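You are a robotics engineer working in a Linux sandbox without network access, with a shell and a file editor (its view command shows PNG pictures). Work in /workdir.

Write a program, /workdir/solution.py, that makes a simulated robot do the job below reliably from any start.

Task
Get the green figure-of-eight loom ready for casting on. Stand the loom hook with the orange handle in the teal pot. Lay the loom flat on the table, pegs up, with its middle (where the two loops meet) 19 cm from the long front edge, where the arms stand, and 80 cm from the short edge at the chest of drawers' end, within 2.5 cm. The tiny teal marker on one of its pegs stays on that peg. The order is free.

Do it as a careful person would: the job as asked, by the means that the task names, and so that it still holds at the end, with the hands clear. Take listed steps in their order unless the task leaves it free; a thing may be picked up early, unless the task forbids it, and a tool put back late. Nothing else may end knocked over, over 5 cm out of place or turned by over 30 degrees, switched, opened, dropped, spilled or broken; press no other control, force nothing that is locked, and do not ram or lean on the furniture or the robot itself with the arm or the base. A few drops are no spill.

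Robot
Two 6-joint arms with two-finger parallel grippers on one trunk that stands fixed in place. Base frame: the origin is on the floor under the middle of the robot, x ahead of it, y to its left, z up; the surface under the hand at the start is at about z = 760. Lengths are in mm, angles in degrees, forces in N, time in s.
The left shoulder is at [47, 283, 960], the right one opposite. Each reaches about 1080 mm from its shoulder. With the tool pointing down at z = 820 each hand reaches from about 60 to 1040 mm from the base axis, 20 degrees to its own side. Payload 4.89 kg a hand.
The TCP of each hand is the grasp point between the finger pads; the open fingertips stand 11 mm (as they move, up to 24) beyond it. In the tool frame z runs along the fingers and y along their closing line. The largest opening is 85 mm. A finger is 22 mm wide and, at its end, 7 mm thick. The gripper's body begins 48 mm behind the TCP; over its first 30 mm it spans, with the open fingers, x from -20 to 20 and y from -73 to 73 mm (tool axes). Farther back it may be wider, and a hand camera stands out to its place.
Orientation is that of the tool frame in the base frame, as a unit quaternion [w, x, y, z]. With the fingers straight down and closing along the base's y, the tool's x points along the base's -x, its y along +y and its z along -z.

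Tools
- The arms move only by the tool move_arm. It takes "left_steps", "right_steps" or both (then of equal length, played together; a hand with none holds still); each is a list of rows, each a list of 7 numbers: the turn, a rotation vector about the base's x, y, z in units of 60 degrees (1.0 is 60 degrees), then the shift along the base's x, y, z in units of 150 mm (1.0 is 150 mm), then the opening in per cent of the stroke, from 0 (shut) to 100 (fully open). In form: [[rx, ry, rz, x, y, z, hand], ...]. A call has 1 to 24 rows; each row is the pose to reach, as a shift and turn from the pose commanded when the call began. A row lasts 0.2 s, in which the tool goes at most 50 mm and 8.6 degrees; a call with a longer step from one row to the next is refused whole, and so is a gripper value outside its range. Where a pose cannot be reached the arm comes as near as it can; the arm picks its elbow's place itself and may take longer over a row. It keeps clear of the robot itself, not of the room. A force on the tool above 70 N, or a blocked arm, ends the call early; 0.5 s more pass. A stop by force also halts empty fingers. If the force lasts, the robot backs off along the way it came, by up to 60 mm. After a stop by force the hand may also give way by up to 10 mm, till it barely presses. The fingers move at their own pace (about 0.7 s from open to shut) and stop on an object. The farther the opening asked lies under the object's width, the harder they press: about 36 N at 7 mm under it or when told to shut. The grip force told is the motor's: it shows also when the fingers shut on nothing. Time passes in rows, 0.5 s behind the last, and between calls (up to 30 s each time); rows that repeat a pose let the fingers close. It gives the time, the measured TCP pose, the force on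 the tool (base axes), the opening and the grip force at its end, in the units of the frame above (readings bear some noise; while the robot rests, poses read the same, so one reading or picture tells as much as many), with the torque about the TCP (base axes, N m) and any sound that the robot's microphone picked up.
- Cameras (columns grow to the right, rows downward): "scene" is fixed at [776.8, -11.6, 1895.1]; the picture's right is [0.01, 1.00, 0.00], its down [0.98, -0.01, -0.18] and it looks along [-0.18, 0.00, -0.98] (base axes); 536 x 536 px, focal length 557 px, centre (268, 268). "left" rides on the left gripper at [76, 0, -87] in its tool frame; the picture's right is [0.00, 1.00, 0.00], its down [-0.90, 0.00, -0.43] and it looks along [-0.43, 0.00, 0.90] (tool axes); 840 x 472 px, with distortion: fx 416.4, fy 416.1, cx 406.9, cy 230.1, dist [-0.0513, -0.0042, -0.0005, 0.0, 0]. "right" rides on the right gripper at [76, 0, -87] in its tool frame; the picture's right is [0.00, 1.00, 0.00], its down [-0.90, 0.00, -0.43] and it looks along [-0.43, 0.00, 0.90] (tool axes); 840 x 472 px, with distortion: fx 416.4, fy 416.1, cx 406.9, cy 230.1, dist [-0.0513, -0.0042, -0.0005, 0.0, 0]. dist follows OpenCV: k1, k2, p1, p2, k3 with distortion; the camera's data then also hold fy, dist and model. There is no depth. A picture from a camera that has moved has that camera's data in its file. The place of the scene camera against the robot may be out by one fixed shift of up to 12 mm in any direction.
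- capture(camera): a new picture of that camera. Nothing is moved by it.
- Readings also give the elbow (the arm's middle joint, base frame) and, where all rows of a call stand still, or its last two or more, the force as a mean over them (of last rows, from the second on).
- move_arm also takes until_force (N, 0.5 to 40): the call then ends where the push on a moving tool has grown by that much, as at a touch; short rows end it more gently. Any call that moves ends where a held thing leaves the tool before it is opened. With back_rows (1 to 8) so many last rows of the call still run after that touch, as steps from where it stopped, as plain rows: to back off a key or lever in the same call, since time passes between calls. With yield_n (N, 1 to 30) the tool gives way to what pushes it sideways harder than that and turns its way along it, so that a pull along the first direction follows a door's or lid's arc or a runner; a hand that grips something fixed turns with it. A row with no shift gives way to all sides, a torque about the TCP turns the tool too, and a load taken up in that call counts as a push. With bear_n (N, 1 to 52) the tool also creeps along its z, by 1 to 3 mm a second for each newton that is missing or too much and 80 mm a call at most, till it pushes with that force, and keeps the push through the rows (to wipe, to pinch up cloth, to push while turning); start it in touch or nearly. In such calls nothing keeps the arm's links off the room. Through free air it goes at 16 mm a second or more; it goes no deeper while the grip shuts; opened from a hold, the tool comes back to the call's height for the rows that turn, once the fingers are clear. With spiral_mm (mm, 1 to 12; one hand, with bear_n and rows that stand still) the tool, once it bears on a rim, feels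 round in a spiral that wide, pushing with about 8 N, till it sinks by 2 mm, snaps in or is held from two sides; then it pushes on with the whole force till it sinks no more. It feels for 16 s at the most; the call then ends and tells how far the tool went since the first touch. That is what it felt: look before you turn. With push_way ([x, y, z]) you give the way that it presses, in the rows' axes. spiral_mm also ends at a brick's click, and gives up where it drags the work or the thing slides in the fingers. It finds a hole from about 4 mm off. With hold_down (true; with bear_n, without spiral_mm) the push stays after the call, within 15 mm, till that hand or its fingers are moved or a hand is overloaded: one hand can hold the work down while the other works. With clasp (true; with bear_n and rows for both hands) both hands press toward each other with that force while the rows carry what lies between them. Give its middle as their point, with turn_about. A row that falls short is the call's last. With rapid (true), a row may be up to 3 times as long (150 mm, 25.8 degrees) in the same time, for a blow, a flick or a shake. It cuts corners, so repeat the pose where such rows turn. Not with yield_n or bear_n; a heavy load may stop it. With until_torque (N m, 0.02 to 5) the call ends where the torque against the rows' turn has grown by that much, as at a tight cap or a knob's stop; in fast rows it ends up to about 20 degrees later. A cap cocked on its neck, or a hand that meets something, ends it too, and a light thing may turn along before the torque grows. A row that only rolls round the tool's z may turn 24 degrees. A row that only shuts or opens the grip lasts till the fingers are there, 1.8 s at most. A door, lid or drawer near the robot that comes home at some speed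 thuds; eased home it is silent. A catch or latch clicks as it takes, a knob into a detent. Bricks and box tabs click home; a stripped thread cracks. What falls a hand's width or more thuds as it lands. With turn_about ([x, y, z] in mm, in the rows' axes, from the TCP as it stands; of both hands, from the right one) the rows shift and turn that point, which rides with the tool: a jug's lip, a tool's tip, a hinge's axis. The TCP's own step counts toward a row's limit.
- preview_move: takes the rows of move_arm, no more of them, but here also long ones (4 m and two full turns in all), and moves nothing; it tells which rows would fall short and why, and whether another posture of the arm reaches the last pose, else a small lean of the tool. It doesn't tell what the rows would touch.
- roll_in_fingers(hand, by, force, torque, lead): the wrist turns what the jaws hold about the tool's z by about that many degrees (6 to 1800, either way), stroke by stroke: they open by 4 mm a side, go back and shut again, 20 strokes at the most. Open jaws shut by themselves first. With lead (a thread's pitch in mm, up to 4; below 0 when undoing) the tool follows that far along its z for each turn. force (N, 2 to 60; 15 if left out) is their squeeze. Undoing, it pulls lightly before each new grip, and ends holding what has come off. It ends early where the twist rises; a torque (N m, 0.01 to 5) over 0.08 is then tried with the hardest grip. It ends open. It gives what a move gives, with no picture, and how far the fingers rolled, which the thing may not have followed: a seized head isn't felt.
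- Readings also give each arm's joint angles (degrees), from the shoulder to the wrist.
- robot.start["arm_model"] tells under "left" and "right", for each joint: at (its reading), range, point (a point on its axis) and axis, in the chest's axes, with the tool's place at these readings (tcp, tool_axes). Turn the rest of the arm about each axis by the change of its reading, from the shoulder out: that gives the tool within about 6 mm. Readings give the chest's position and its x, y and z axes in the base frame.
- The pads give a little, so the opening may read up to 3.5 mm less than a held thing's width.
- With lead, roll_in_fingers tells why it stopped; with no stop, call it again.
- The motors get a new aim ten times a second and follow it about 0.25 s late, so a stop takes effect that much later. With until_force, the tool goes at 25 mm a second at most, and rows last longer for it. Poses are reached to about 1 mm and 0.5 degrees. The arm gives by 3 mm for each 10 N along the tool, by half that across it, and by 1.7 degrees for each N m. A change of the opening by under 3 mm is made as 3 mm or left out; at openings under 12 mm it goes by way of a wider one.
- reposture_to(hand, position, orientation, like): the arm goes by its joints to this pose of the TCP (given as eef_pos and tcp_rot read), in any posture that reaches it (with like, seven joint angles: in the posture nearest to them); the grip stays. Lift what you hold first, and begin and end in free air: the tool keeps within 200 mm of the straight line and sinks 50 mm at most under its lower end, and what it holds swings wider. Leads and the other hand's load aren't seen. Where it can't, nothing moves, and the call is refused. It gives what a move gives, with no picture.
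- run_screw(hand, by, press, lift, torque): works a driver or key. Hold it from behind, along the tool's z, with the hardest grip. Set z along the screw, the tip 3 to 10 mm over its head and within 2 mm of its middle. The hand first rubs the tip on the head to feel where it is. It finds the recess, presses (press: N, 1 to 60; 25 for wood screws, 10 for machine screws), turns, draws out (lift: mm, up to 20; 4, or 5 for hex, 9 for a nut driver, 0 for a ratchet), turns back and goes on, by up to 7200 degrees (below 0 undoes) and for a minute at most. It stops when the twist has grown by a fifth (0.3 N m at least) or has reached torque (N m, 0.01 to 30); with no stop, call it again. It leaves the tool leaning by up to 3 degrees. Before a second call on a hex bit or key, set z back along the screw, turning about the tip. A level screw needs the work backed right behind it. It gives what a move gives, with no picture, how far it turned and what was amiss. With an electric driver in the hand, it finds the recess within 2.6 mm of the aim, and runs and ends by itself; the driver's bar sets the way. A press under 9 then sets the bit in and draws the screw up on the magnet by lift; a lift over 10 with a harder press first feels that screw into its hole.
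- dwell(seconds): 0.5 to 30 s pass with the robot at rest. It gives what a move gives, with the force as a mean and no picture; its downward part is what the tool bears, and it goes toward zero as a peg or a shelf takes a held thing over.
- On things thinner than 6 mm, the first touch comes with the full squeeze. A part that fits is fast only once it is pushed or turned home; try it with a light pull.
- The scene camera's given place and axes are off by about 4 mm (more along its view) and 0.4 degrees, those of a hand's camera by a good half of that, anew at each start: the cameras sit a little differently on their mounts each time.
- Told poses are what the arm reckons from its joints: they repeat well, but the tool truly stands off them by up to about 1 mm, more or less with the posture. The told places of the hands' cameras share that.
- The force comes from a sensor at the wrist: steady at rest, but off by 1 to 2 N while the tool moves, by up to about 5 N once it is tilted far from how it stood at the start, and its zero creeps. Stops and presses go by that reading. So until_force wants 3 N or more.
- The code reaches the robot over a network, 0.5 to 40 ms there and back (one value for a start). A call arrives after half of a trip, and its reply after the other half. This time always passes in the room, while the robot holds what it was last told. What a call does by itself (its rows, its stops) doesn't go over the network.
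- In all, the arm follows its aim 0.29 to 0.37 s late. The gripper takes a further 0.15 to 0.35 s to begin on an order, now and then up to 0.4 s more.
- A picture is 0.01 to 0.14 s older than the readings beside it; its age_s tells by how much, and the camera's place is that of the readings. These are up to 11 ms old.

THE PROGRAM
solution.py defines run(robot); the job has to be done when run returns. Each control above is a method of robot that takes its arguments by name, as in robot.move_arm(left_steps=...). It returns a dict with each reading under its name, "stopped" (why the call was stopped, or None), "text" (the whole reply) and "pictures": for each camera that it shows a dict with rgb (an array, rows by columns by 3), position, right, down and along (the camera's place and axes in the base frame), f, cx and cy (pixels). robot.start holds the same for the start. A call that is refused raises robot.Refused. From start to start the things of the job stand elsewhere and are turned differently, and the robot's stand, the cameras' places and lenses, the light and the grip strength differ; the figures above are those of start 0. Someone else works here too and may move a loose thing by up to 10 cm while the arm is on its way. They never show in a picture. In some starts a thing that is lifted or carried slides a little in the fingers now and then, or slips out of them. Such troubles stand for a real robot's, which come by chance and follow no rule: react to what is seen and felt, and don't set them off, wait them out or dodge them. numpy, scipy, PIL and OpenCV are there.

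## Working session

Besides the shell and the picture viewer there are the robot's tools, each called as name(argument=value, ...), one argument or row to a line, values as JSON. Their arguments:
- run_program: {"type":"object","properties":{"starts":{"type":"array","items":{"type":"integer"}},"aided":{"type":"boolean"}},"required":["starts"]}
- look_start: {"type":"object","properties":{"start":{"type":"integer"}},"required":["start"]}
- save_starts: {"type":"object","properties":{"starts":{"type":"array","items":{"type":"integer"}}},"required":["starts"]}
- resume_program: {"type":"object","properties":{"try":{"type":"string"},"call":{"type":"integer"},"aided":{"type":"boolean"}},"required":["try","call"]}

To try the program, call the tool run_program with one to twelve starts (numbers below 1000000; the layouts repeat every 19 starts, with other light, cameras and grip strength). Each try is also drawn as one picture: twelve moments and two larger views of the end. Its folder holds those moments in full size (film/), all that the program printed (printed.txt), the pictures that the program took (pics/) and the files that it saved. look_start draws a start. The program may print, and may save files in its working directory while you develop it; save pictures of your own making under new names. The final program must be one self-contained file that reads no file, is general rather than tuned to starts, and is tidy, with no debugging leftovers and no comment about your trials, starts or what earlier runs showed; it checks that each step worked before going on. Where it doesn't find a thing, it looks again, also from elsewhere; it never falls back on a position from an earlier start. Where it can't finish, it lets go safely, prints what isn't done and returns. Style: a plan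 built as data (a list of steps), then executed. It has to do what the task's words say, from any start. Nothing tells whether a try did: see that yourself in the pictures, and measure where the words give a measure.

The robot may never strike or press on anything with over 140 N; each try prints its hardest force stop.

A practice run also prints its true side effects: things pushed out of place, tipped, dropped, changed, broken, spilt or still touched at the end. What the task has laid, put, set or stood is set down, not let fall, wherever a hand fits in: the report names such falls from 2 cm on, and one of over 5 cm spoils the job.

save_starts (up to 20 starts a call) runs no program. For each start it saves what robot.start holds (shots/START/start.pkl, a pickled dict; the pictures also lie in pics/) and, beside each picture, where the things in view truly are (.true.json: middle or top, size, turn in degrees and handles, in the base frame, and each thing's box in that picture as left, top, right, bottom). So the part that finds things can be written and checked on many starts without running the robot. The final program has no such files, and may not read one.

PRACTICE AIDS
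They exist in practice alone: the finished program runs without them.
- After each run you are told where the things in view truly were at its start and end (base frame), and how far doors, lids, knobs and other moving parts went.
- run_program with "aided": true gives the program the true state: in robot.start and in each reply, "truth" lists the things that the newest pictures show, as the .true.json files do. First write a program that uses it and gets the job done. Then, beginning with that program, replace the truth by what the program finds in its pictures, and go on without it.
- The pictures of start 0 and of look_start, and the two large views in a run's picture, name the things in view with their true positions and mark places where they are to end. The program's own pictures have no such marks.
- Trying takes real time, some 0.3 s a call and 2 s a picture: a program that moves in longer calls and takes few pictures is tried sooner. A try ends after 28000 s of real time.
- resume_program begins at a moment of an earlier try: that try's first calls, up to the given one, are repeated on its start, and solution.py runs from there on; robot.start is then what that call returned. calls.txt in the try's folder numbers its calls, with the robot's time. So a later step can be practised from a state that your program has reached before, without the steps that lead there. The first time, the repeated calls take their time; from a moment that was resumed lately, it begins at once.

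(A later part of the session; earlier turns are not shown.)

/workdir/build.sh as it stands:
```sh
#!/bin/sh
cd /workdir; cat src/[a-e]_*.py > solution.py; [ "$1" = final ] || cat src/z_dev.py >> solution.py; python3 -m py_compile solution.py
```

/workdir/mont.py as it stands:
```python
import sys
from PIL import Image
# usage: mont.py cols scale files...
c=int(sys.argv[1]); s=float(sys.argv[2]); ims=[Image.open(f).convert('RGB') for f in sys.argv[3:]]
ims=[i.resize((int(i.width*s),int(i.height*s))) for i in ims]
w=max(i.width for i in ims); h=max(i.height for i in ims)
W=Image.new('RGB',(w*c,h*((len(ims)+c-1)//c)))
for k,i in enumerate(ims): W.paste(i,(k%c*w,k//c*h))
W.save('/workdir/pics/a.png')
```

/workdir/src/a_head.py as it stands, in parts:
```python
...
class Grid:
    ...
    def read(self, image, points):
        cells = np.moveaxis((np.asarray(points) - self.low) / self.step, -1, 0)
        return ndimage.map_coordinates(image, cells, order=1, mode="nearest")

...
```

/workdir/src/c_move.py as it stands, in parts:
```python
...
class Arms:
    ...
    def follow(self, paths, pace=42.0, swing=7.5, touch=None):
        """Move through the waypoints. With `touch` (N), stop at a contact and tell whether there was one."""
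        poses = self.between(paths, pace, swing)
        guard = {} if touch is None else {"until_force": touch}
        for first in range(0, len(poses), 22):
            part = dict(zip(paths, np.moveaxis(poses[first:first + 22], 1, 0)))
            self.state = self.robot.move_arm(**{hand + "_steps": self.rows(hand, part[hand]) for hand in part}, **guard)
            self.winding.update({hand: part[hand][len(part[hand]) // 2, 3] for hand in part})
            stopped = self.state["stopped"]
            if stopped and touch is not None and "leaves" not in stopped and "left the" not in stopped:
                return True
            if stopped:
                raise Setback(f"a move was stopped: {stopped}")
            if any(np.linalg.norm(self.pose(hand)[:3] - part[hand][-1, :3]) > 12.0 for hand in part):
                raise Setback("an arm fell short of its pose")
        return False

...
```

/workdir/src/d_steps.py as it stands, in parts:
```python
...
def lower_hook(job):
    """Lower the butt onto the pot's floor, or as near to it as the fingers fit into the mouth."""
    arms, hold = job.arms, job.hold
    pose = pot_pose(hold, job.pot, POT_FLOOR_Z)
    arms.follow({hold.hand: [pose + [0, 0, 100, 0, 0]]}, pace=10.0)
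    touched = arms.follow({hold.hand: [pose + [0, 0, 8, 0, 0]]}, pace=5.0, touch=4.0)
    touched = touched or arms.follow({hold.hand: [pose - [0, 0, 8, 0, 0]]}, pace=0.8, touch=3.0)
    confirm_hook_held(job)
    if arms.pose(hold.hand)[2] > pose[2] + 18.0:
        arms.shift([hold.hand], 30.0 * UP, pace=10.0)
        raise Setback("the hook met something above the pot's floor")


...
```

run_program(
  starts=[0],
)

```text
start 0: the program ran to its end; ended at 111 s after 65 calls; force stops 0; side effects: none; picture: runs/006_start0/film.png
truly, at the start (base frame, mm): loom hook middle [880.0, 186.0, 766.0], turned -90.0 degrees; hook pot middle [541.0, -293.0, 808.0], turned -75.0 degrees; serpentine knitting loom middle [792.0, 150.0, 777.0], turned -90.0 degrees; craft table front top [490.0, 150.0, 760.0], turned -90.0 degrees; ring stitch marker middle [645.0, -185.0, 761.0], turned -90.0 degrees; coil stitch marker middle [655.0, -133.0, 761.0], turned -90.0 degrees; oval stitch marker middle [654.0, -133.0, 761.0], turned -93.0 degrees; ring stitch marker middle [690.0, -172.0, 761.0], turned -60.0 degrees; ring stitch marker middle [735.0, -178.0, 761.0], turned -30.0 degrees; knitted swatch middle [744.0, -313.0, 765.0], its own corners [[640.0, -218.0, 765.0], [642.0, -405.0, 765.0], [840.0, -403.0, 765.0], [837.0, -216.0, 765.0]], 100% lying open
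truly, at the end (base frame, mm): loom hook middle [548.0, -312.0, 830.0], turned -74.0 degrees; hook pot middle [541.0, -293.0, 808.0], turned -75.0 degrees; serpentine knitting loom middle [550.0, 144.0, 777.0], turned -108.0 degrees; craft table front top [490.0, 150.0, 760.0], turned -90.0 degrees
truly, parts that move: yarn scale tare button slides from 0 (shut) to 2 (open) mm: -0 at the start, -0 to -0 on the way, -0 at the end; spot key slides from 0 (shut) to 1 (open) mm: -0 at the start, -0 to -0 on the way, -0 at the end; lamp key slides from 0 (shut) to 1 (open) mm: -0 at the start, -0 to -0 on the way, -0 at the end; reset key slides from 0 (shut) to 1 (open) mm: -0 at the start, -0 to -0 on the way, -0 at the end; count key slides from 0 (shut) to 1 (open) mm: -0 at the start, -0 to -0 on the way, -0 at the end
Done.
```

```bash
cd /workdir; sed -n '/== find_hook/,$p' runs/006_start0/log.txt | sed 's/goal.*pot \[/pot [/' | cut -c1-260; P=runs/006_start0/pics; python3 mont.py 2 0.75 $(ls $P/*.png | tail -3) runs/006_start0/film/11*.png
```

```text
== find_hook t 45.7
   #30 t48.9 l[859.5 206.7 994.7] w85.0 F[-0.3  0.5  0.4]   
   #31 capture {'camera': 'left'}
   shaft [880.1 256.2 765.5] 0.008
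   shaft [864.9 161.2 765.5] 0.561
   -> None pot [ 538.5 -297. ] handle [880.1 256.2 765.5 864.9 161.2 765.5] hold None
== hover_over_hook t 48.9
   #32 t52.0 r[ 429.9 -659.9 1170.3] w84.7 F[ 0.3  0.2 -0.2]   
   #35 t56.3 l[806.5 204.1 874.1] w85.0 F[-0.4  0.   0.7] r[ 430.  -659.6 1170.4] w84.7 F[-0.2 -0.6 -0.4]   
   #36 capture {'camera': 'left'}
   #37 t57.4 l[869.4 193.8 873.5] w85.0 F[-0.2  0.5  0.4]   
   #38 capture {'camera': 'left'}
   shaft [865.  157.1 765.5] 0.151
   shaft [880.5 253.1 765.5] 0.004
   shaft [864.4 157.4 765.5] 0.113
   shaft [879.9 252.9 765.5] 0.011
   tri [879.9 253.1 767.5]
   tri [864.5 158.4 767.7]
   -> None pot [ 538.5 -297. ] handle [879.9 252.9 765.5 864.4 157.4 765.5] hold ('left', array([71.1,  0. , 58.8]), np.float64(26.0), array([865.5, 164.6, 787.2, -99.2,  26. ]), -76)
== grip_hook t 57.4
   #39 t59.5 l[866.  164.4 827.4] w38.1 F[-0.1  1.  -0.2]   
   #40 t62.1 l[865.8 164.8 791.2] w38.1 F[0.6 0.4 0. ] 5.0  
   #41 t65.0 l[865.3 164.6 786.4] w38.1 F[0.4 0.7 0.6] 4.0 stopped in row 12 (left hand): the force on the tool changed by as much as was asked; the commanded pose now lies on the row's lin 
   #42 t65.8 l[865.3 164.7 787.8] w38.1 F[-0.1  0.5 -0.5]   
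   #43 t67.5 l[865.4 164.8 788.1] w12.2 F[0.3 0.8 0.3]   
   #44 t68.9 l[865.2 164.6 809.8] w12.2 F[-0.4  1.1 -0.3]   
   -> None pot [ 538.5 -297. ] handle [879.9 252.9 765.5 864.4 157.4 765.5] hold ('left', array([71.1,  0. , 58.8]), np.float64(26.0), array([865.5, 164.6, 787.2, -99.2,  26. ]), -76)
== carry_hook t 68.9
   #46 t74.0 l[ 642.3 -206.3  843.9] w12.2 F[-0.3  0.5  0.3]   
   #47 t77.6 l[ 537.4 -293.1  976.1] w12.2 F[-0.4  0.  -1.4]   
   -> None pot [ 538.5 -297. ] handle [879.9 252.9 765.5 864.4 157.4 765.5] hold ('left', array([71.1,  0. , 58.8]), np.float64(26.0), array([865.5, 164.6, 787.2, -99.2,  26. ]), -76)
== aim_at_pot t 77.6
   #49 t80.1 r[ 423.5 -389.  1071.4] w84.7 F[ 0.6 -1.5  0.2]   
   #50 capture {'camera': 'right'}
   held (array([75.7,  0. , 65.4]), np.float64(25.5)) pot [ 540.  -298.5]
   #51 t81.4 l[ 538.3 -293.1  984.8] w12.2 F[-0.4 -0.6 -1.5]   
   #52 capture {'camera': 'right'}
   held (array([73.9, -0. , 64.4]), np.float64(25.3)) pot [ 540.  -298.5]
   #53 t82.8 l[ 538.5 -291.9  982.6] w12.2 F[-0.9 -1.1 -1.2]   
   -> None pot [ 540.  -298.5] handle [879.9 252.9 765.5 864.4 157.4 765.5] hold ('left', array([73.9, -0. , 64.4]), np.float64(25.3), array([865.5, 164.6, 787.2, -99.2,  26. ]), -76)
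== lower_hook t 82.8
   #54 t83.8 l[ 538.4 -291.1  966.8] w12.2 F[-0.3 -0.2  0. ]   
   #55 t88.3 l[ 538.6 -292.1  875.4] w12.2 F[-0.8 -0.6 -0.4] 4.0  
   #56 t93.3 l[ 538.2 -292.1  860.4] w12.2 F[-1.  -0.6  0.5] 3.0 stopped in row 21 (left hand): the force on the tool changed by as much as was asked; the commanded pose now lies on the row's lin 
   -> None pot [ 540.  -298.5] handle [879.9 252.9 765.5 864.4 157.4 765.5] hold ('left', array([73.9, -0. , 64.4]), np.float64(25.3), array([865.5, 164.6, 787.2, -99.2,  26. ]), -76)
== release_hook t 93.3
   #57 t94.8 l[ 538.2 -292.1  860.4] w26.2 F[-1.3 -0.6  0.1]   
   #58 t97.4 l[ 526.9 -243.9  919.7] w26.2 F[-0.5 -0.6 -0.4]   
   #59 t99.2 l[ 526.6 -244.1 1009.4] w84.7 F[-1.  -1.1 -1.3]   
   #60 t104.3 l[ 434.1  619.2 1162.9] w84.7 F[-1.1  0.6  0.7]   
   #61 t105.3 l[ 429.9  659.6 1170.2] w84.7 F[-0.2 -0.2  0.5]   
   -> None pot [ 540.  -298.5] handle [879.9 252.9 765.5 864.4 157.4 765.5] hold ('left', array([73.9, -0. , 64.4]), np.float64(25.3), array([865.5, 164.6, 787.2, -99.2,  26. ]), -76)
== hook_in_pot t 105.3
   #63 t107.8 r[ 510.2 -298.4 1044.7] w84.7 F[0.2 0.1 0.2]   
   #64 capture {'camera': 'right'}
   -> True pot [ 538. -297.] handle [879.9 252.9 765.5 864.4 157.4 765.5] hold ('left', array([73.9, -0. , 64.4]), np.float64(25.3), array([865.5, 164.6, 787.2, -99.2,  26. ]), -76)
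   #65 t111.1 l[ 430.2  660.2 1170.3] w84.7 F[-0.5  0.   0.6] r[ 430.6 -660.3 1169.7] w84.7 F[0.4 0.5 0.1]   
```

View /workdir/pics/a.png

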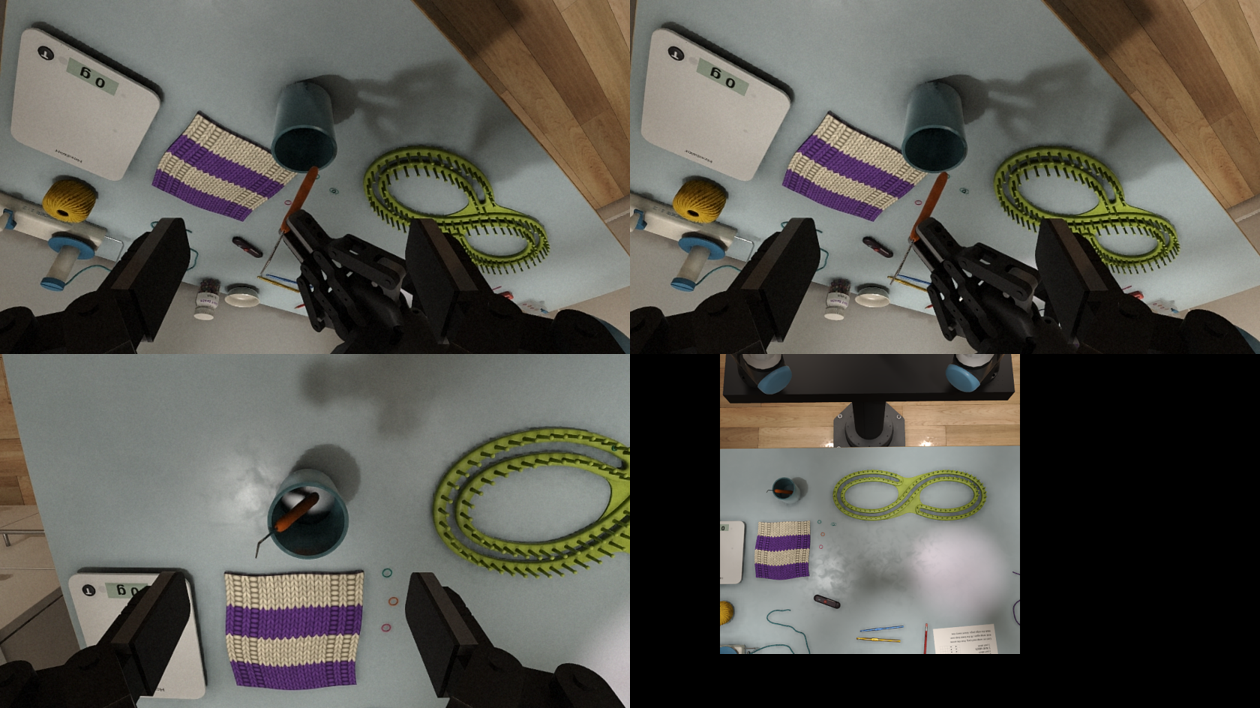

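```bash
cd /workdir; python3 - <<'EOF'
s=open('src/d_steps.py').read()
s=s.replace("[pose + [0, 0, 8, 0, 0]]}, pace=5.0","[pose + [0, 0, 10, 0, 0]]}, pace=5.0").replace("[pose - [0, 0, 8, 0, 0]]}, pace=0.8","[pose - [0, 0, 14, 0, 0]]}, pace=0.9")
open('src/d_steps.py','w').write(s)
s=open('src/c_move.py').read()
s=s.replace('''touch is not None and "leaves" not in stopped and "left the" not in stopped:''','''touch is not None and "as much as was asked" in stopped:''')
open('src/c_move.py','w').write(s)
EOF
./build.sh
```

```text
(no output)
```

run_program(
  starts=[1,2,3,4,5,6,7,8],
)

```text
start 1: the program ran to its end; ended at 118 s after 68 calls; force stops 0; side effects: none; picture: runs/007_start1/film.png
truly, at the start (base frame, mm): loom hook middle [880.0, 186.0, 766.0], turned -90.0 degrees; hook pot middle [431.0, -356.0, 808.0], turned -84.0 degrees; serpentine knitting loom middle [792.0, 149.0, 777.0], turned -90.0 degrees; craft table front top [490.0, 150.0, 760.0], turned -90.0 degrees; ring stitch marker middle [645.0, -185.0, 761.0], turned -90.0 degrees; oval stitch marker middle [654.0, -133.0, 761.0], turned -93.0 degrees; ring stitch marker middle [690.0, -172.0, 761.0], turned -60.0 degrees; ring stitch marker middle [735.0, -178.0, 761.0], turned -30.0 degrees
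truly, at the end (base frame, mm): loom hook middle [434.0, -376.0, 830.0], turned -82.0 degrees; hook pot middle [431.0, -356.0, 808.0], turned -84.0 degrees; serpentine knitting loom middle [550.0, 150.0, 777.0], turned -107.0 degrees; craft table front top [490.0, 150.0, 760.0], turned -90.0 degrees
truly, parts that move: yarn scale tare button slides from 0 (shut) to 2 (open) mm: -0 at the start, -0 to -0 on the way, -0 at the end; spot key slides from 0 (shut) to 1 (open) mm: -0 at the start, -0 to -0 on the way, -0 at the end; lamp key slides from 0 (shut) to 1 (open) mm: -0 at the start, -0 to -0 on the way, -0 at the end; reset key slides from 0 (shut) to 1 (open) mm: -0 at the start, -0 to -0 on the way, -0 at the end; count key slides from 0 (shut) to 1 (open) mm: -0 at the start, -0 to -0 on the way, -0 at the end
Done.

start 2: the program ran to its end; ended at 120 s after 69 calls; force stops 0; side effects: none; picture: runs/007_start2/film.png
truly, at the start (base frame, mm): loom hook middle [830.0, 186.0, 766.0], turned -90.0 degrees; hook pot middle [383.0, -248.0, 808.0], turned -90.0 degrees; serpentine knitting loom middle [742.0, 150.0, 777.0], turned -90.0 degrees; craft table front top [440.0, 150.0, 760.0], turned -90.0 degrees; ring stitch marker middle [595.0, -185.0, 761.0], turned -90.0 degrees; coil stitch marker middle [605.0, -133.0, 761.0], turned -90.0 degrees; oval stitch marker middle [604.0, -133.0, 761.0], turned -93.0 degrees; ring stitch marker middle [640.0, -172.0, 761.0], turned -60.0 degrees; ring stitch marker middle [685.0, -178.0, 761.0], turned -30.0 degrees; knitted swatch middle [694.0, -313.0, 765.0], its own corners [[590.0, -218.0, 765.0], [592.0, -405.0, 765.0], [790.0, -403.0, 765.0], [787.0, -216.0, 765.0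]], 100% lying open
truly, at the end (base frame, mm): loom hook middle [388.0, -268.0, 830.0], turned -85.0 degrees; hook pot middle [383.0, -248.0, 808.0], turned -90.0 degrees; serpentine knitting loom middle [501.0, 146.0, 777.0], turned -108.0 degrees; craft table front top [440.0, 150.0, 760.0], turned -90.0 degrees; yarn scale tare button middle [614.0, -590.0, 779.0], slid to -0.0 (shut 0.0, open 2.0)
truly, parts that move: yarn scale tare button slides from 0 (shut) to 2 (open) mm: -0 at the start, -0 to -0 on the way, -0 at the end; spot key slides from 0 (shut) to 1 (open) mm: -0 at the start, -0 to -0 on the way, -0 at the end; lamp key slides from 0 (shut) to 1 (open) mm: -0 at the start, -0 to -0 on the way, -0 at the end; reset key slides from 0 (shut) to 1 (open) mm: -0 at the start, -0 to -0 on the way, -0 at the end; count key slides from 0 (shut) to 1 (open) mm: -0 at the start, -0 to -0 on the way, -0 at the end
Done.

start 3: the program ran to its end; ended at 105 s after 62 calls; force stops 0; side effects: none; picture: runs/007_start3/film.png
truly, at the start (base frame, mm): loom hook middle [780.0, 186.0, 766.0], turned -90.0 degrees; hook pot middle [464.0, -410.0, 808.0], turned -97.0 degrees; serpentine knitting loom middle [692.0, 149.0, 777.0], turned -90.0 degrees; craft table front top [390.0, 150.0, 760.0], turned -90.0 degrees; ring stitch marker middle [590.0, -172.0, 761.0], turned -60.0 degrees; ring stitch marker middle [635.0, -178.0, 761.0], turned -30.0 degrees; ring stitch marker middle [545.0, -185.0, 761.0], turned -90.0 degrees; knitted swatch middle [643.0, -313.0, 765.0], its own corners [[540.0, -218.0, 765.0], [542.0, -405.0, 765.0], [740.0, -403.0, 765.0], [737.0, -216.0, 765.0]], 100% lying open; coil stitch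 marker middle [555.0, -133.0, 761.0], turned -90.0 degrees; oval stitch marker middle [554.0, -133.0, 761.0], turned -93.0 degrees; spot key middle [815.0, -179.0, 773.0], slid to -0.0 (shut 0.0, open 1.0); lamp key middle [822.0, -158.0, 773.0], slid to -0.0 (shut 0.0, open 1.0); lamp remote middle [823.0, -153.0, 766.0], turned -110.0 degrees; coil stitch marker middle [638.0, 65.0, 772.0], turned -90.0 degrees
truly, at the end (base frame, mm): loom hook middle [468.0, -429.0, 830.0], turned -84.0 degrees; hook pot middle [464.0, -410.0, 808.0], turned -97.0 degrees; serpentine knitting loom middle [455.0, 152.0, 777.0], turned -108.0 degrees; craft table front top [390.0, 150.0, 760.0], turned -90.0 degrees; yarn scale tare button middle [564.0, -590.0, 779.0], slid to -0.0 (shut 0.0, open 2.0); count key middle [600.0, 628.0, 777.0], slid to -0.0 (shut 0.0, open 1.0); row counter middle [610.0, 620.0, 768.0], turned -97.0 degrees; notions box lid middle [608.0, 810.0, 792.0], turned to -0.0 degrees (shut 0.0, open 115.0)
truly, parts that move: spot key slides from 0 (shut) to 1 (open) mm: -0 at the start, -0 to -0 on the way, -0 at the end; lamp key slides from 0 (shut) to 1 (open) mm: -0 at the start, -0 to -0 on the way, -0 at the end; yarn scale tare button slides from 0 (shut) to 2 (open) mm: -0 at the start, -0 to -0 on the way, -0 at the end; count key slides from 0 (shut) to 1 (open) mm: -0 at the start, -0 to -0 on the way, -0 at the end; reset key slides from 0 (shut) to 1 (open) mm: -0 at the start, -0 to -0 on the way, -0 at the end; notions box lid turns from 0 (shut) to 115 (open) degrees: -0 at the start, -0 to -0 on the way, -0 at the end
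Done.

start 4: the program ran to its end; ended at 191 s after 126 calls; force stops 0; side effects: none; picture: runs/007_start4/film.png
truly, at the start (base frame, mm): loom hook middle [830.0, 136.0, 766.0], turned -90.0 degrees; hook pot middle [502.0, -321.0, 808.0], turned 156.0 degrees; serpentine knitting loom middle [742.0, 99.0, 777.0], turned -90.0 degrees; craft table front top [440.0, 100.0, 760.0], turned -90.0 degrees; coil stitch marker middle [605.0, -184.0, 761.0], turned -90.0 degrees; oval stitch marker middle [604.0, -183.0, 761.0], turned -93.0 degrees; ring stitch marker middle [640.0, -222.0, 761.0], turned -60.0 degrees; ring stitch marker middle [595.0, -235.0, 761.0], turned -90.0 degrees; ring stitch marker middle [685.0, -228.0, 761.0], turned -30.0 degrees; knitted swatch middle [693.0, -363.0, 765.0], its own corners [[590.0, -268.0, 765.0], [592.0, -455.0, 765.0], [790.0, -453.0, 765.0], [787.0, -266.0, 765.0]], 100% lying open; spot key middle [865.0, -229.0, 773.0], slid to -0.0 (shut 0.0, open 1.0); lamp key middle [872.0, -208.0, 773.0], slid to -0.0 (shut 0.0, open 1.0); lamp remote middle [873.0, -203.0, 766.0], turned -110.0 degrees
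truly, at the end (base frame, mm): loom hook middle [510.0, -339.0, 829.0], turned -81.0 degrees; hook pot middle [502.0, -321.0, 808.0], turned 156.0 degrees; serpentine knitting loom middle [500.0, 103.0, 777.0], turned -107.0 degrees; craft table front top [440.0, 100.0, 760.0], turned -90.0 degrees; yarn scale tare button middle [614.0, -640.0, 779.0], slid to -0.0 (shut 0.0, open 2.0)
truly, parts that move: spot key slides from 0 (shut) to 1 (open) mm: -0 at the start, -0 to -0 on the way, -0 at the end; lamp key slides from 0 (shut) to 1 (open) mm: -0 at the start, -0 to -0 on the way, -0 at the end; yarn scale tare button slides from 0 (shut) to 2 (open) mm: -0 at the start, -0 to -0 on the way, -0 at the end; reset key slides from 0 (shut) to 1 (open) mm: -0 at the start, -0 to -0 on the way, -0 at the end; count key slides from 0 (shut) to 1 (open) mm: -0 at the start, -0 to -0 on the way, -0 at the end
lay the loom in its place: a move was stopped: stopped in row 6 (right hand): the held thing left the tool; the commanded pose is now the measured one
stand the hook in the pot: a move was stopped: stopped in row 1 (left hand): the held thing left the tool; the commanded pose is now the measured one
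stand the hook in the pot: a move was stopped: stopped in row 5 (left hand): the held thing left the tool; the commanded pose is now the measured one
Done.

start 5: the program ran to its end; ended at 234 s after 145 calls; force stops 0; side effects: none; picture: runs/007_start5/film.png
truly, at the start (base frame, mm): loom hook middle [880.0, 186.0, 766.0], turned -90.0 degrees; hook pot middle [568.0, -374.0, 808.0], turned -154.0 degrees; serpentine knitting loom middle [792.0, 149.0, 777.0], turned -90.0 degrees; craft table front top [490.0, 150.0, 760.0], turned -90.0 degrees; ring stitch marker middle [645.0, -185.0, 761.0], turned -90.0 degrees; ring stitch marker middle [690.0, -172.0, 761.0], turned -60.0 degrees; coil stitch marker middle [655.0, -134.0, 761.0], turned -90.0 degrees; oval stitch marker middle [654.0, -133.0, 761.0], turned -93.0 degrees; knitted swatch middle [743.0, -313.0, 765.0], its own corners [[640.0, -218.0, 765.0], [642.0, -405.0, 765.0], [840.0, -403.0, 765.0], [837.0, -216.0, 765.0]], 100% lying open; ring stitch marker middle [735.0, -178.0, 761.0], turned -30.0 degrees
truly, at the end (base frame, mm): loom hook middle [575.0, -393.0, 830.0], turned -76.0 degrees; hook pot middle [568.0, -374.0, 808.0], turned -154.0 degrees; serpentine knitting loom middle [552.0, 151.0, 777.0], turned -107.0 degrees; craft table front top [490.0, 150.0, 760.0], turned -90.0 degrees
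truly, parts that move: yarn scale tare button slides from 0 (shut) to 2 (open) mm: -0 at the start, -0 to -0 on the way, -0 at the end; spot key slides from 0 (shut) to 1 (open) mm: -0 at the start, -0 to -0 on the way, -0 at the end; lamp key slides from 0 (shut) to 1 (open) mm: -0 at the start, -0 to -0 on the way, -0 at the end; reset key slides from 0 (shut) to 1 (open) mm: -0 at the start, -0 to -0 on the way, -0 at the end; count key slides from 0 (shut) to 1 (open) mm: -0 at the start, -0 to -0 on the way, -0 at the end
lay the loom in its place: a move was stopped: stopped in row 13 (right hand): the held thing left the tool; the commanded pose is now the measured one
lay the loom in its place: a move was stopped: stopped in row 11 (left hand): the held thing left the tool; the commanded pose is now the measured one
stand the hook in the pot: a move was stopped: stopped in row 4 (left hand): the held thing left the tool; the commanded pose is now the measured one
stand the hook in the pot: a move was stopped: stopped in row 8 (left hand): the held thing left the tool; the commanded pose is now the measured one
Done.

start 6: the program ran to its end; ended at 111 s after 63 calls; force stops 0; side effects: none; picture: runs/007_start6/film.png
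truly, at the start (base frame, mm): loom hook middle [830.0, 136.0, 766.0], turned -90.0 degrees; hook pot middle [515.0, -230.0, 808.0], turned 101.0 degrees; serpentine knitting loom middle [742.0, 99.0, 777.0], turned -90.0 degrees; craft table front top [440.0, 100.0, 760.0], turned -90.0 degrees; ring stitch marker middle [640.0, -222.0, 761.0], turned -60.0 degrees; coil stitch marker middle [605.0, -184.0, 761.0], turned -90.0 degrees; oval stitch marker middle [604.0, -183.0, 761.0], turned -93.0 degrees; ring stitch marker middle [595.0, -235.0, 761.0], turned -90.0 degrees; ring stitch marker middle [685.0, -228.0, 761.0], turned -30.0 degrees; knitted swatch middle [693.0, -363.0, 765.0], its own corners [[590.0, -268.0, 765.0], [592.0, -455.0, 765.0], [790.0, -453.0, 765.0], [787.0, -266.0, 765.0]], 100% lying open; coil stitch marker middle [688.0, 15.0, 772.0], turned -90.0 degrees; spot key middle [865.0, -229.0, 773.0], slid to -0.0 (shut 0.0, open 1.0); lamp key middle [872.0, -208.0, 773.0], slid to -0.0 (shut 0.0, open 1.0); lamp remote middle [873.0, -203.0, 766.0], turned -110.0 degrees
truly, at the end (base frame, mm): loom hook middle [522.0, -248.0, 829.0], turned -78.0 degrees; hook pot middle [515.0, -230.0, 808.0], turned 101.0 degrees; serpentine knitting loom middle [503.0, 100.0, 777.0], turned -94.0 degrees; craft table front top [440.0, 100.0, 760.0], turned -90.0 degrees; yarn scale tare button middle [614.0, -640.0, 779.0], slid to -0.0 (shut 0.0, open 2.0)
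truly, parts that move: spot key slides from 0 (shut) to 1 (open) mm: -0 at the start, -0 to -0 on the way, -0 at the end; lamp key slides from 0 (shut) to 1 (open) mm: -0 at the start, -0 to -0 on the way, -0 at the end; yarn scale tare button slides from 0 (shut) to 2 (open) mm: -0 at the start, -0 to -0 on the way, -0 at the end; reset key slides from 0 (shut) to 1 (open) mm: -0 at the start, -0 to -0 on the way, -0 at the end; count key slides from 0 (shut) to 1 (open) mm: -0 at the start, -0 to -0 on the way, -0 at the end
Done.

start 7: the program ran to its end; ended at 117 s after 65 calls; force stops 0; side effects: none; picture: runs/007_start7/film.png
truly, at the start (base frame, mm): loom hook middle [830.0, 186.0, 766.0], turned -90.0 degrees; hook pot middle [374.0, -194.0, 808.0], turned -43.0 degrees; serpentine knitting loom middle [742.0, 149.0, 777.0], turned -90.0 degrees; craft table front top [440.0, 150.0, 760.0], turned -90.0 degrees; ring stitch marker middle [640.0, -172.0, 761.0], turned -60.0 degrees; ring stitch marker middle [685.0, -178.0, 761.0], turned -30.0 degrees; ring stitch marker middle [595.0, -185.0, 761.0], turned -90.0 degrees; knitted swatch middle [693.0, -313.0, 765.0], its own corners [[590.0, -218.0, 765.0], [592.0, -405.0, 765.0], [790.0, -403.0, 765.0], [787.0, -216.0, 765.0]], 100% lying open; coil stitch marker middle [605.0, -134.0, 761.0], turned -90.0 degrees; oval stitch marker middle [604.0, -133.0, 761.0], turned -93.0 degrees; spot key middle [865.0, -179.0, 773.0], slid to -0.0 (shut 0.0, open 1.0); lamp key middle [872.0, -158.0, 773.0], slid to -0.0 (shut 0.0, open 1.0); lamp remote middle [873.0, -153.0, 766.0], turned -110.0 degrees; coil stitch marker middle [688.0, 65.0, 772.0], turned -90.0 degrees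; yarn scale middle [700.0, -535.0, 769.0], turned -90.0 degrees
truly, at the end (base frame, mm): loom hook middle [380.0, -213.0, 830.0], turned -82.0 degrees; hook pot middle [374.0, -194.0, 808.0], turned -43.0 degrees; serpentine knitting loom middle [501.0, 148.0, 777.0], turned -108.0 degrees; craft table front top [440.0, 150.0, 760.0], turned -90.0 degrees; yarn scale tare button middle [614.0, -590.0, 779.0], slid to -0.0 (shut 0.0, open 2.0)
truly, parts that move: spot key slides from 0 (shut) to 1 (open) mm: -0 at the start, -0 to -0 on the way, -0 at the end; lamp key slides from 0 (shut) to 1 (open) mm: -0 at the start, -0 to -0 on the way, -0 at the end; yarn scale tare button slides from 0 (shut) to 2 (open) mm: -0 at the start, -0 to -0 on the way, -0 at the end; count key slides from 0 (shut) to 1 (open) mm: -0 at the start, -0 to -0 on the way, -0 at the end; reset key slides from 0 (shut) to 1 (open) mm: -0 at the start, -0 to -0 on the way, -0 at the end
Done.

start 8: the program ran to its end; ended at 239 s after 152 calls; force stops 0; side effects: none; picture: runs/007_start8/film.png
truly, at the start (base frame, mm): loom hook middle [830.0, 136.0, 766.0], turned -90.0 degrees; hook pot middle [396.0, -354.0, 808.0], turned 119.0 degrees; serpentine knitting loom middle [742.0, 99.0, 777.0], turned -90.0 degrees; craft table front top [440.0, 100.0, 760.0], turned -90.0 degrees; ring stitch marker middle [595.0, -235.0, 761.0], turned -90.0 degrees; coil stitch marker middle [605.0, -184.0, 761.0], turned -90.0 degrees; oval stitch marker middle [604.0, -183.0, 761.0], turned -93.0 degrees; ring stitch marker middle [640.0, -222.0, 761.0], turned -60.0 degrees; ring stitch marker middle [685.0, -228.0, 761.0], turned -30.0 degrees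; knitted swatch middle [693.0, -363.0, 765.0], its own corners [[590.0, -268.0, 765.0], [592.0, -455.0, 765.0], [790.0, -453.0, 765.0], [787.0, -266.0, 765.0]], 100% lying open
truly, at the end (base frame, mm): loom hook middle [396.0, -375.0, 830.0], turned -91.0 degrees; hook pot middle [396.0, -354.0, 808.0], turned 119.0 degrees; serpentine knitting loom middle [503.0, 96.0, 777.0], turned -107.0 degrees; craft table front top [440.0, 100.0, 760.0], turned -90.0 degrees; yarn scale tare button middle [614.0, -640.0, 779.0], slid to -0.0 (shut 0.0, open 2.0)
truly, parts that move: yarn scale tare button slides from 0 (shut) to 2 (open) mm: -0 at the start, -0 to -0 on the way, -0 at the end; spot key slides from 0 (shut) to 1 (open) mm: -0 at the start, -0 to -0 on the way, -0 at the end; lamp key slides from 0 (shut) to 1 (open) mm: -0 at the start, -0 to -0 on the way, -0 at the end; reset key slides from 0 (shut) to 1 (open) mm: -0 at the start, -0 to -0 on the way, -0 at the end; count key slides from 0 (shut) to 1 (open) mm: -0 at the start, -0 to -0 on the way, -0 at the end
lay the loom in its place: a move was stopped: stopped in row 9 (left hand): the held thing left the tool; the commanded pose is now the measured one
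lay the loom in its place: a move was stopped: stopped in row 7 (left hand): the held thing left the tool; the commanded pose is now the measured one
stand the hook in the pot: a move was stopped: stopped in row 10 (left hand): the held thing left the tool; the commanded pose is now the measured one
stand the hook in the pot: the hook is not in the hand
Done.
```

```bash
cd /workdir && wc -l src/*.py && cat build.sh && cat src/a_head.py src/b_see.py
```

```text
  131 src/a_head.py
  215 src/b_see.py
  132 src/c_move.py
  376 src/d_steps.py
   50 src/e_plan.py
   42 src/z_dev.py
  946 total
#!/bin/sh
cd /workdir; cat src/[a-e]_*.py > solution.py; [ "$1" = final ] || cat src/z_dev.py >> solution.py; python3 -m py_compile solution.py
"""Lay the figure-of-eight loom in its place and stand the loom hook in the teal pot.

Lengths are in mm, angles in degrees, places in the base frame. A hand's pose is
[x, y, z, yaw, pitch]: with both angles at zero the fingers point down, close along y
and have the camera on the robot's side; pitch tips them toward the camera's side.
"""
import itertools
from collections import namedtuple

import cv2
import numpy as np
from scipy import ndimage, optimize
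from scipy.interpolate import CubicSpline
from scipy.spatial.transform import Rotation

# The job.
FROM_FRONT_EDGE = 190.0
FROM_SHORT_EDGE = 800.0
TABLE_Z = 760.0

# The loom: the line between its two rails, from the middle to one end of the S.
# The other half is the same, turned about the middle.
HALF_TRACK = np.array([[0, 0], [32, 34], [75, 61], [133, 74], [198, 64], [252, 26],
                       [255, -17], [213, -58], [154, -72], [94, -70], [43, -55]], float)
TRACK_WIDTH = 44.0
RAIL_Z = TABLE_Z + 7.0

# The hook and the pot.
HANDLE_LENGTH = 97.0
HANDLE_Z = TABLE_Z + 5.5
POT_OUTER, POT_INNER = 38.7, 35.0
RIM_Z = TABLE_Z + 95.0
POT_FLOOR_Z = TABLE_Z + 9.0

# The hands.
HANDS = ("left", "right")
OPEN = 85.0
FINGER_HALF_WIDTH = 11.0
CAMERA_IN_TOOL = np.array([76.0, 0.0, -87.0])
CAMERA_SLANT = 25.5
UP = np.array([0.0, 0.0, 1.0])


class Setback(Exception):
    """A step did not work out; its stage can be begun again."""


# ---------------------------------------------------------------- geometry

def heading(degrees):
    return np.array([np.cos(np.radians(degrees)), np.sin(np.radians(degrees))])


def azimuth(vector):
    return np.degrees(np.arctan2(vector[1], vector[0]))


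def turned(points, degrees):
    c, s = heading(degrees)
    return np.asarray(points) @ np.array([[c, s], [-s, c]])


def nearest_angle(angle, to, period=360.0):
    return to + (angle - to + period / 2) % period - period / 2


def at_height(points, z):
    points = np.asarray(points, float)
    return np.concatenate([points, np.full(points.shape[:-1] + (1,), z)], axis=-1)


def tool_turn(yaw, pitch):
    return Rotation.from_euler("ZY", [yaw, pitch + 180.0], degrees=True)


def tool_pose(place, yaw, pitch, point=(0.0, 0.0, 0.0)):
    """The pose that brings a point of the tool frame to a place."""
    return np.array([*(np.asarray(place) - tool_turn(yaw, pitch).apply(point)), yaw, pitch])


def camera_pose(eye, yaw=0.0, slant=0.0):
    """The pose from which the camera at `eye` looks toward `yaw`, `slant` off straight down."""
    return tool_pose(eye, yaw, CAMERA_SLANT - slant, CAMERA_IN_TOOL)


def fingertip_reach(opening):
    """How far the fingertips stand beyond the TCP; they swing forward as they close."""
    return np.interp(opening, [15.0, 30.0, 45.0, 60.0, 72.0, OPEN], [24.0, 23.6, 22.0, 19.0, 15.6, 11.0])


def track_outline(count=160):
    """Points along the loom's track and their unit normals, in the loom's frame."""
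    knots = np.vstack([-HALF_TRACK[:0:-1], HALF_TRACK])
    run = np.r_[0.0, np.cumsum(np.linalg.norm(np.diff(knots, axis=0), axis=1))]
    spline, along = CubicSpline(run, knots), np.linspace(0.0, run[-1], count)
    tangents = spline(along, 1)
    return spline(along), turned(tangents / np.linalg.norm(tangents, axis=1, keepdims=True), 90.0)


TRACK, TRACK_NORMALS = track_outline()


def on_loom(loom, points):
    """Points of the loom's frame on the table, for a loom at (x, y, yaw)."""
    return loom[:2] + turned(points, loom[2])


def beside_track(*offsets):
    return np.vstack([TRACK + offset * TRACK_NORMALS for offset in offsets])


class Grid:
    """A raster over the table's plane; rows run along x, columns along y."""

    def __init__(self, low, high, step):
        self.low, self.step = np.asarray(low, float), step
        axes = [np.arange(a, b, step) for a, b in zip(self.low, high)]
        self.points = np.stack(np.meshgrid(*axes, indexing="ij"), axis=-1)

    def read(self, image, points):
        cells = np.moveaxis((np.asarray(points) - self.low) / self.step, -1, 0)
        return ndimage.map_coordinates(image, cells, order=1, mode="nearest")

    def peak(self, image):
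        cell = np.unravel_index(np.argmax(image), image.shape)
        return self.points[cell], image[cell]


WORK_AREA = ((150.0, -800.0), (1150.0, 800.0))


# ---------------------------------------------------------------- seeing

class View:
    """A hand camera's picture, with its colours taken relative to the table top's."""

    def __init__(self, picture, hidden=None):
        self.eye = np.asarray(picture["position"], float)
        self.axes = np.array([picture[name] for name in ("right", "down", "along")], float)
        self.focal = np.array([picture["f"], picture.get("fy", picture["f"])])
        self.centre = np.array([picture["cx"], picture["cy"]])
        self.dist = np.asarray(picture.get("dist", np.zeros(5)), float)
        level = np.log(cv2.GaussianBlur(picture["rgb"].astype(np.float32), (0, 0), 0.7) + 4.0)
        self.light = level[..., 1].copy()
        red, yellow = level[..., 0] - level[..., 1], level[..., 1] - level[..., 2]
        plain = (self.light > np.median(self.light) - 0.3) & (abs(red + 0.06) < 0.14) & (abs(yellow) < 0.14)
        self.red = red - (np.median(red[plain]) if plain.any() else 0.0)
        self.yellow = yellow - (np.median(yellow[plain]) if plain.any() else 0.0)
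        self.clear = np.ones(red.shape, bool) if hidden is None else ~hidden

    def project(self, points):
        local = (np.asarray(points, float) - self.eye) @ self.axes.T
        x, y = np.moveaxis(local[..., :2] / np.maximum(local[..., 2:], 1e-3), -1, 0)
        k1, k2, p1, p2, k3 = self.dist
        r2 = np.minimum(x * x + y * y, 2.5)
        gain = 1.0 + r2 * (k1 + r2 * (k2 + r2 * k3))
        bent = [x * gain + 2 * p1 * x * y + p2 * (r2 + 2 * x * x),
                y * gain + 2 * p2 * x * y + p1 * (r2 + 2 * y * y)]
        return np.stack(bent, axis=-1) * self.focal + self.centre

    def sample(self, image, points):
        """An image's values where these points appear; NaN where they are out of sight."""
        pixels = np.moveaxis(self.project(points)[..., ::-1], -1, 0)
        shown = np.where(self.clear, image, np.nan).astype(np.float32)
        return ndimage.map_coordinates(shown, pixels, order=1, cval=np.nan)

    def onto_plane(self, pixels, origin, normal):
        flat = ((np.asarray(pixels, float) - self.centre) / self.focal).reshape(-1, 1, 2)
        flat = cv2.undistortPoints(flat, np.eye(3), self.dist).reshape(-1, 2)
        rays = at_height(flat, 1.0) @ self.axes
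        return self.eye + rays * (((origin - self.eye) @ normal) / (rays @ normal))[:, None]

    def green(self):
        return (self.yellow > 0.42) & (self.red < 0.17)

    def orange(self):
        return (self.red > 0.4) & (self.yellow > 0.27)

    def teal(self):
        return (self.red < -0.12) & (abs(self.yellow + 0.03) < 0.17)


def finger_mask(start, hand):
    """The part of a hand camera's picture that its own open fingers hide."""
    view = View(start["pictures"][hand])
    turn = Rotation.from_quat(np.roll(start[hand + "_tcp_rot"], -1))
    mask = np.zeros(view.light.shape, np.uint8)
    boxes = [((-14, 14), (40, 54), (-30, 14)), ((-14, 14), (40, 64), (-40, -3)), ((-16, 16), (38, 78), (-65, -32))]
    for box, side in itertools.product(boxes, (-1, 1)):
        corners = np.array(list(itertools.product(*box)), float) * [1, side, 1]
        pixels = view.project(start[hand + "_eef_pos"] + turn.apply(corners))
        cv2.fillConvexPoly(mask, cv2.convexHull(pixels.round().astype(np.int32)), 1)
    return mask.astype(bool)


def edge_along(view, origin, direction):
    """Where, going out from a place on the table, its top gives way to the wooden floor."""
    steps = np.arange(0.0, 650.0)
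    line = origin + steps[:, None] * direction
    strip = line[:, None] + np.arange(-6.0, 7.0, 2.0)[:, None] * turned(direction, 90.0)
    warmth = view.sample(view.red + np.minimum(view.yellow, view.red), at_height(strip, TABLE_Z)).mean(axis=1)
    for i in np.flatnonzero(warmth[15:-25] > 0.17) + 15:
        inside, outside = np.median(warmth[i - 15:i - 3]), np.median(warmth[i + 2:i + 12])
        if inside < 0.15 and outside - inside > 0.17 and warmth[i:i + 25].min() > 0.12:
            return line[i - 4 + np.argmax(warmth[i - 4:i + 12] > (inside + outside) / 2)]
    return None


def find_front_edge(views):
    """A point on the table's front edge and the unit vector from it into the table."""
    hits = [edge_along(view, view.eye[:2] + [40.0, across], heading(180.0))
            for view in views for across in range(-360, 361, 30)]
    hits = np.array([hit for hit in hits if hit is not None])
    best = np.zeros(len(hits), bool)
    for a, b in itertools.combinations(hits, 2):
        if abs(b[1] - a[1]) > 200.0:
            close = abs((hits - a) @ heading(azimuth(b - a) + 90.0)) < 4.0
            best = close if close.sum() > best.sum() else best
    if best.sum() < 12:
        return None
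    slope, offset = np.polyfit(hits[best, 1], hits[best, 0], 1)
    return np.array([offset, 0.0]), heading(azimuth([1.0, -slope]))


def find_corner(view, point, inward):
    """Where the front edge meets the short edge on the robot's right, by the chest of drawers."""
    outward = turned(inward, -90.0)
    under = point + ((view.eye[:2] - point) @ outward - 150.0) * outward
    hits = [edge_along(view, under + depth * inward, outward) for depth in range(15, 180, 15)]
    runs = np.array([(hit - point) @ outward for hit in hits if hit is not None])
    if len(runs) < 4 or (abs(runs - np.median(runs)) < 4.0).sum() < 4:
        return None
    return point + np.median(runs) * outward


def find_loom(views):
    """The loom's (x, y, yaw) if it lies flat with its pegs up, else None."""
    rails, gaps = beside_track(-18.0, -10.0, 10.0, 18.0), beside_track(-27.0, -2.0, 2.0, 27.0)
    grid = Grid(*WORK_AREA, 2.0)
    votes = np.array([view.sample(view.green() * 2.0 - 1.0, at_height(grid.points, RAIL_Z)) for view in views])
    seen = np.isfinite(votes).sum(axis=0)
    green = (np.nansum(votes, axis=0) / np.maximum(seen, 1)).astype(np.float32)

    coarse, guesses = Grid(*WORK_AREA, 6.0), []
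    small = grid.read(ndimage.gaussian_filter(green, 2.0), coarse.points)
    for yaw in range(0, 180, 3):
        kernel = np.zeros((111, 111), np.float32)
        for points, weight in ((rails, 1.0), (beside_track(-40.0, 40.0), -2.0)):
            np.add.at(kernel, tuple((turned(points, yaw) / coarse.step + 55).round().astype(int).T), weight)
        place, score = coarse.peak(cv2.filter2D(small, -1, kernel, borderType=cv2.BORDER_CONSTANT))
        guesses.append((score, *place, yaw))
    loom = np.array(max(guesses)[1:], float)

    def misfit(pose, image):
        return grid.read(image, on_loom(pose, gaps)).mean() - grid.read(image, on_loom(pose, rails)).mean()

    for blur in (2.0, 0.8):
        simplex = loom + np.vstack([np.zeros(3), np.diag([3.0, 3.0, 1.0])])
        loom = optimize.minimize(misfit, loom, args=(ndimage.gaussian_filter(green, blur),), method="Nelder-Mead",
                                 options={"initial_simplex": simplex, "xatol": 0.05, "fatol": 1e-4}).x
    share = grid.read((seen > 0).astype(np.float32), on_loom(loom, rails)).mean()
    return loom if share > 0.3 and -misfit(loom, green) > 1.05 * share else None


def orange_bars(view, origin, normal):
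    """The orange patches as bars in a plane: (one end, the other end, width)."""
    mask = cv2.morphologyEx(view.orange().astype(np.uint8), cv2.MORPH_CLOSE, np.ones((5, 5), np.uint8))
    count, labels, stats, _ = cv2.connectedComponentsWithStats(mask)
    for label in np.flatnonzero(stats[:, cv2.CC_STAT_AREA] > 150):
        if label == 0:
            continue
        points = view.onto_plane(np.argwhere(labels == label)[:, ::-1], origin, normal)
        middle = points.mean(axis=0)
        along, across, _ = np.linalg.svd(points - middle, full_matrices=False)[2]
        first, last = np.percentile((points - middle) @ along, [0.2, 99.8])
        yield middle + first * along, middle + last * along, np.ptp(np.percentile((points - middle) @ across, [2, 98]))


def shaft_contrast(view, end, outward):
    """How clearly a thin line goes on from this end of the handle."""
    across = np.cross(UP, outward)
    patch = end + np.arange(4.0, 28.0)[:, None, None] * outward + np.arange(-7.0, 7.1, 0.5)[:, None] * across
    light = view.sample(view.light, patch)
    ridges = np.nan_to_num(light[:, 6:-6] - (light[:, :-12] + light[:, 12:]) / 2)
    return abs(np.median(ridges, axis=0)).max()


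def find_handle(view):
    """The lying handle's (butt, neck), taken to be at the table's level, or None."""
    bars = [(abs(np.linalg.norm(b - a) - HANDLE_LENGTH), a, b)
            for a, b, width in orange_bars(view, HANDLE_Z * UP, UP) if 8.0 < width < 24.0]
    if not bars or min(bar[0] for bar in bars) > 22.0:
        return None
    _, a, b = min(bars, key=lambda bar: bar[0])
    along = (b - a) / np.linalg.norm(b - a)
    return (a, b) if shaft_contrast(view, b, along) > shaft_contrast(view, a, -along) else (b, a)


def find_pot(view):
    """The middle of the teal pot's rim, or None."""
    grid = Grid(*WORK_AREA, 2.0)
    rim_plane = at_height(grid.points, RIM_Z)
    light = view.sample(view.light, rim_plane)
    teal = np.nan_to_num(view.sample(view.teal(), rim_plane))
    radius = np.linalg.norm(Grid((-50, -50), (51, 51), 2.0).points, axis=-1)

    def ring_mean(image, low, high):
        kernel = ((radius >= low) & (radius <= high)).astype(np.float32)
        return cv2.filter2D(image, -1, kernel / kernel.sum())

    light = np.where(np.isfinite(light), light, np.median(view.light) - 0.5).astype(np.float32)
    darkness = ring_mean(light, 41, 47) - ring_mean(light, 25, 33)
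    middle, score = grid.peak(np.clip(darkness, 0.0, None) * ring_mean(teal, 25, 38) ** 2)
    if score < 0.1:
        return None

    spokes = heading(np.arange(0.0, 360.0, 6.0)).T
    near = Grid(middle - 12.0, middle + 12.1, 0.5)
    patch = Grid(middle - 56.0, middle + 56.0, 0.5)
    light = view.sample(view.light, at_height(patch.points, RIM_Z))

    def rise(at):
        outer, inner = (patch.read(light, near.points[:, :, None] + r * spokes) for r in (at + 1.2, at - 1.2))
        return np.sqrt(abs(np.nan_to_num(outer - inner))).mean(axis=-1)

    middle, sharpness = near.peak(rise(POT_OUTER) + rise(POT_INNER))
    return middle if sharpness > 0.5 else None


def clearance_map(views, grid, loom):
    """The distance from each cell to the nearest thing on the table other than the loom."""
    things = np.zeros(grid.points.shape[:2], bool)
    for view in views:
        usual = cv2.medianBlur((view.light * 40).astype(np.uint8), 21) / 40.0
        odd = (abs(view.light - usual) > 0.2) | (np.hypot(view.red, view.yellow) > 0.2)
        odd |= view.light < np.median(view.light) - 1.2
        odd &= ~ndimage.binary_dilation(view.green(), iterations=5)
        things |= view.sample(odd, at_height(grid.points, TABLE_Z)) > 0.5
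    own = np.zeros(things.shape, np.uint8)
    track = ((on_loom(loom, TRACK) - grid.low) / grid.step)[:, ::-1].round().astype(np.int32)
    cv2.polylines(own, [track], False, 1, int((TRACK_WIDTH + 18.0) / grid.step))
    labels, _ = ndimage.label(things & (own == 0))
    things = (labels > 0) & (np.bincount(labels.ravel())[labels] > 8)
    return ndimage.distance_transform_edt(~things) * grid.step
```

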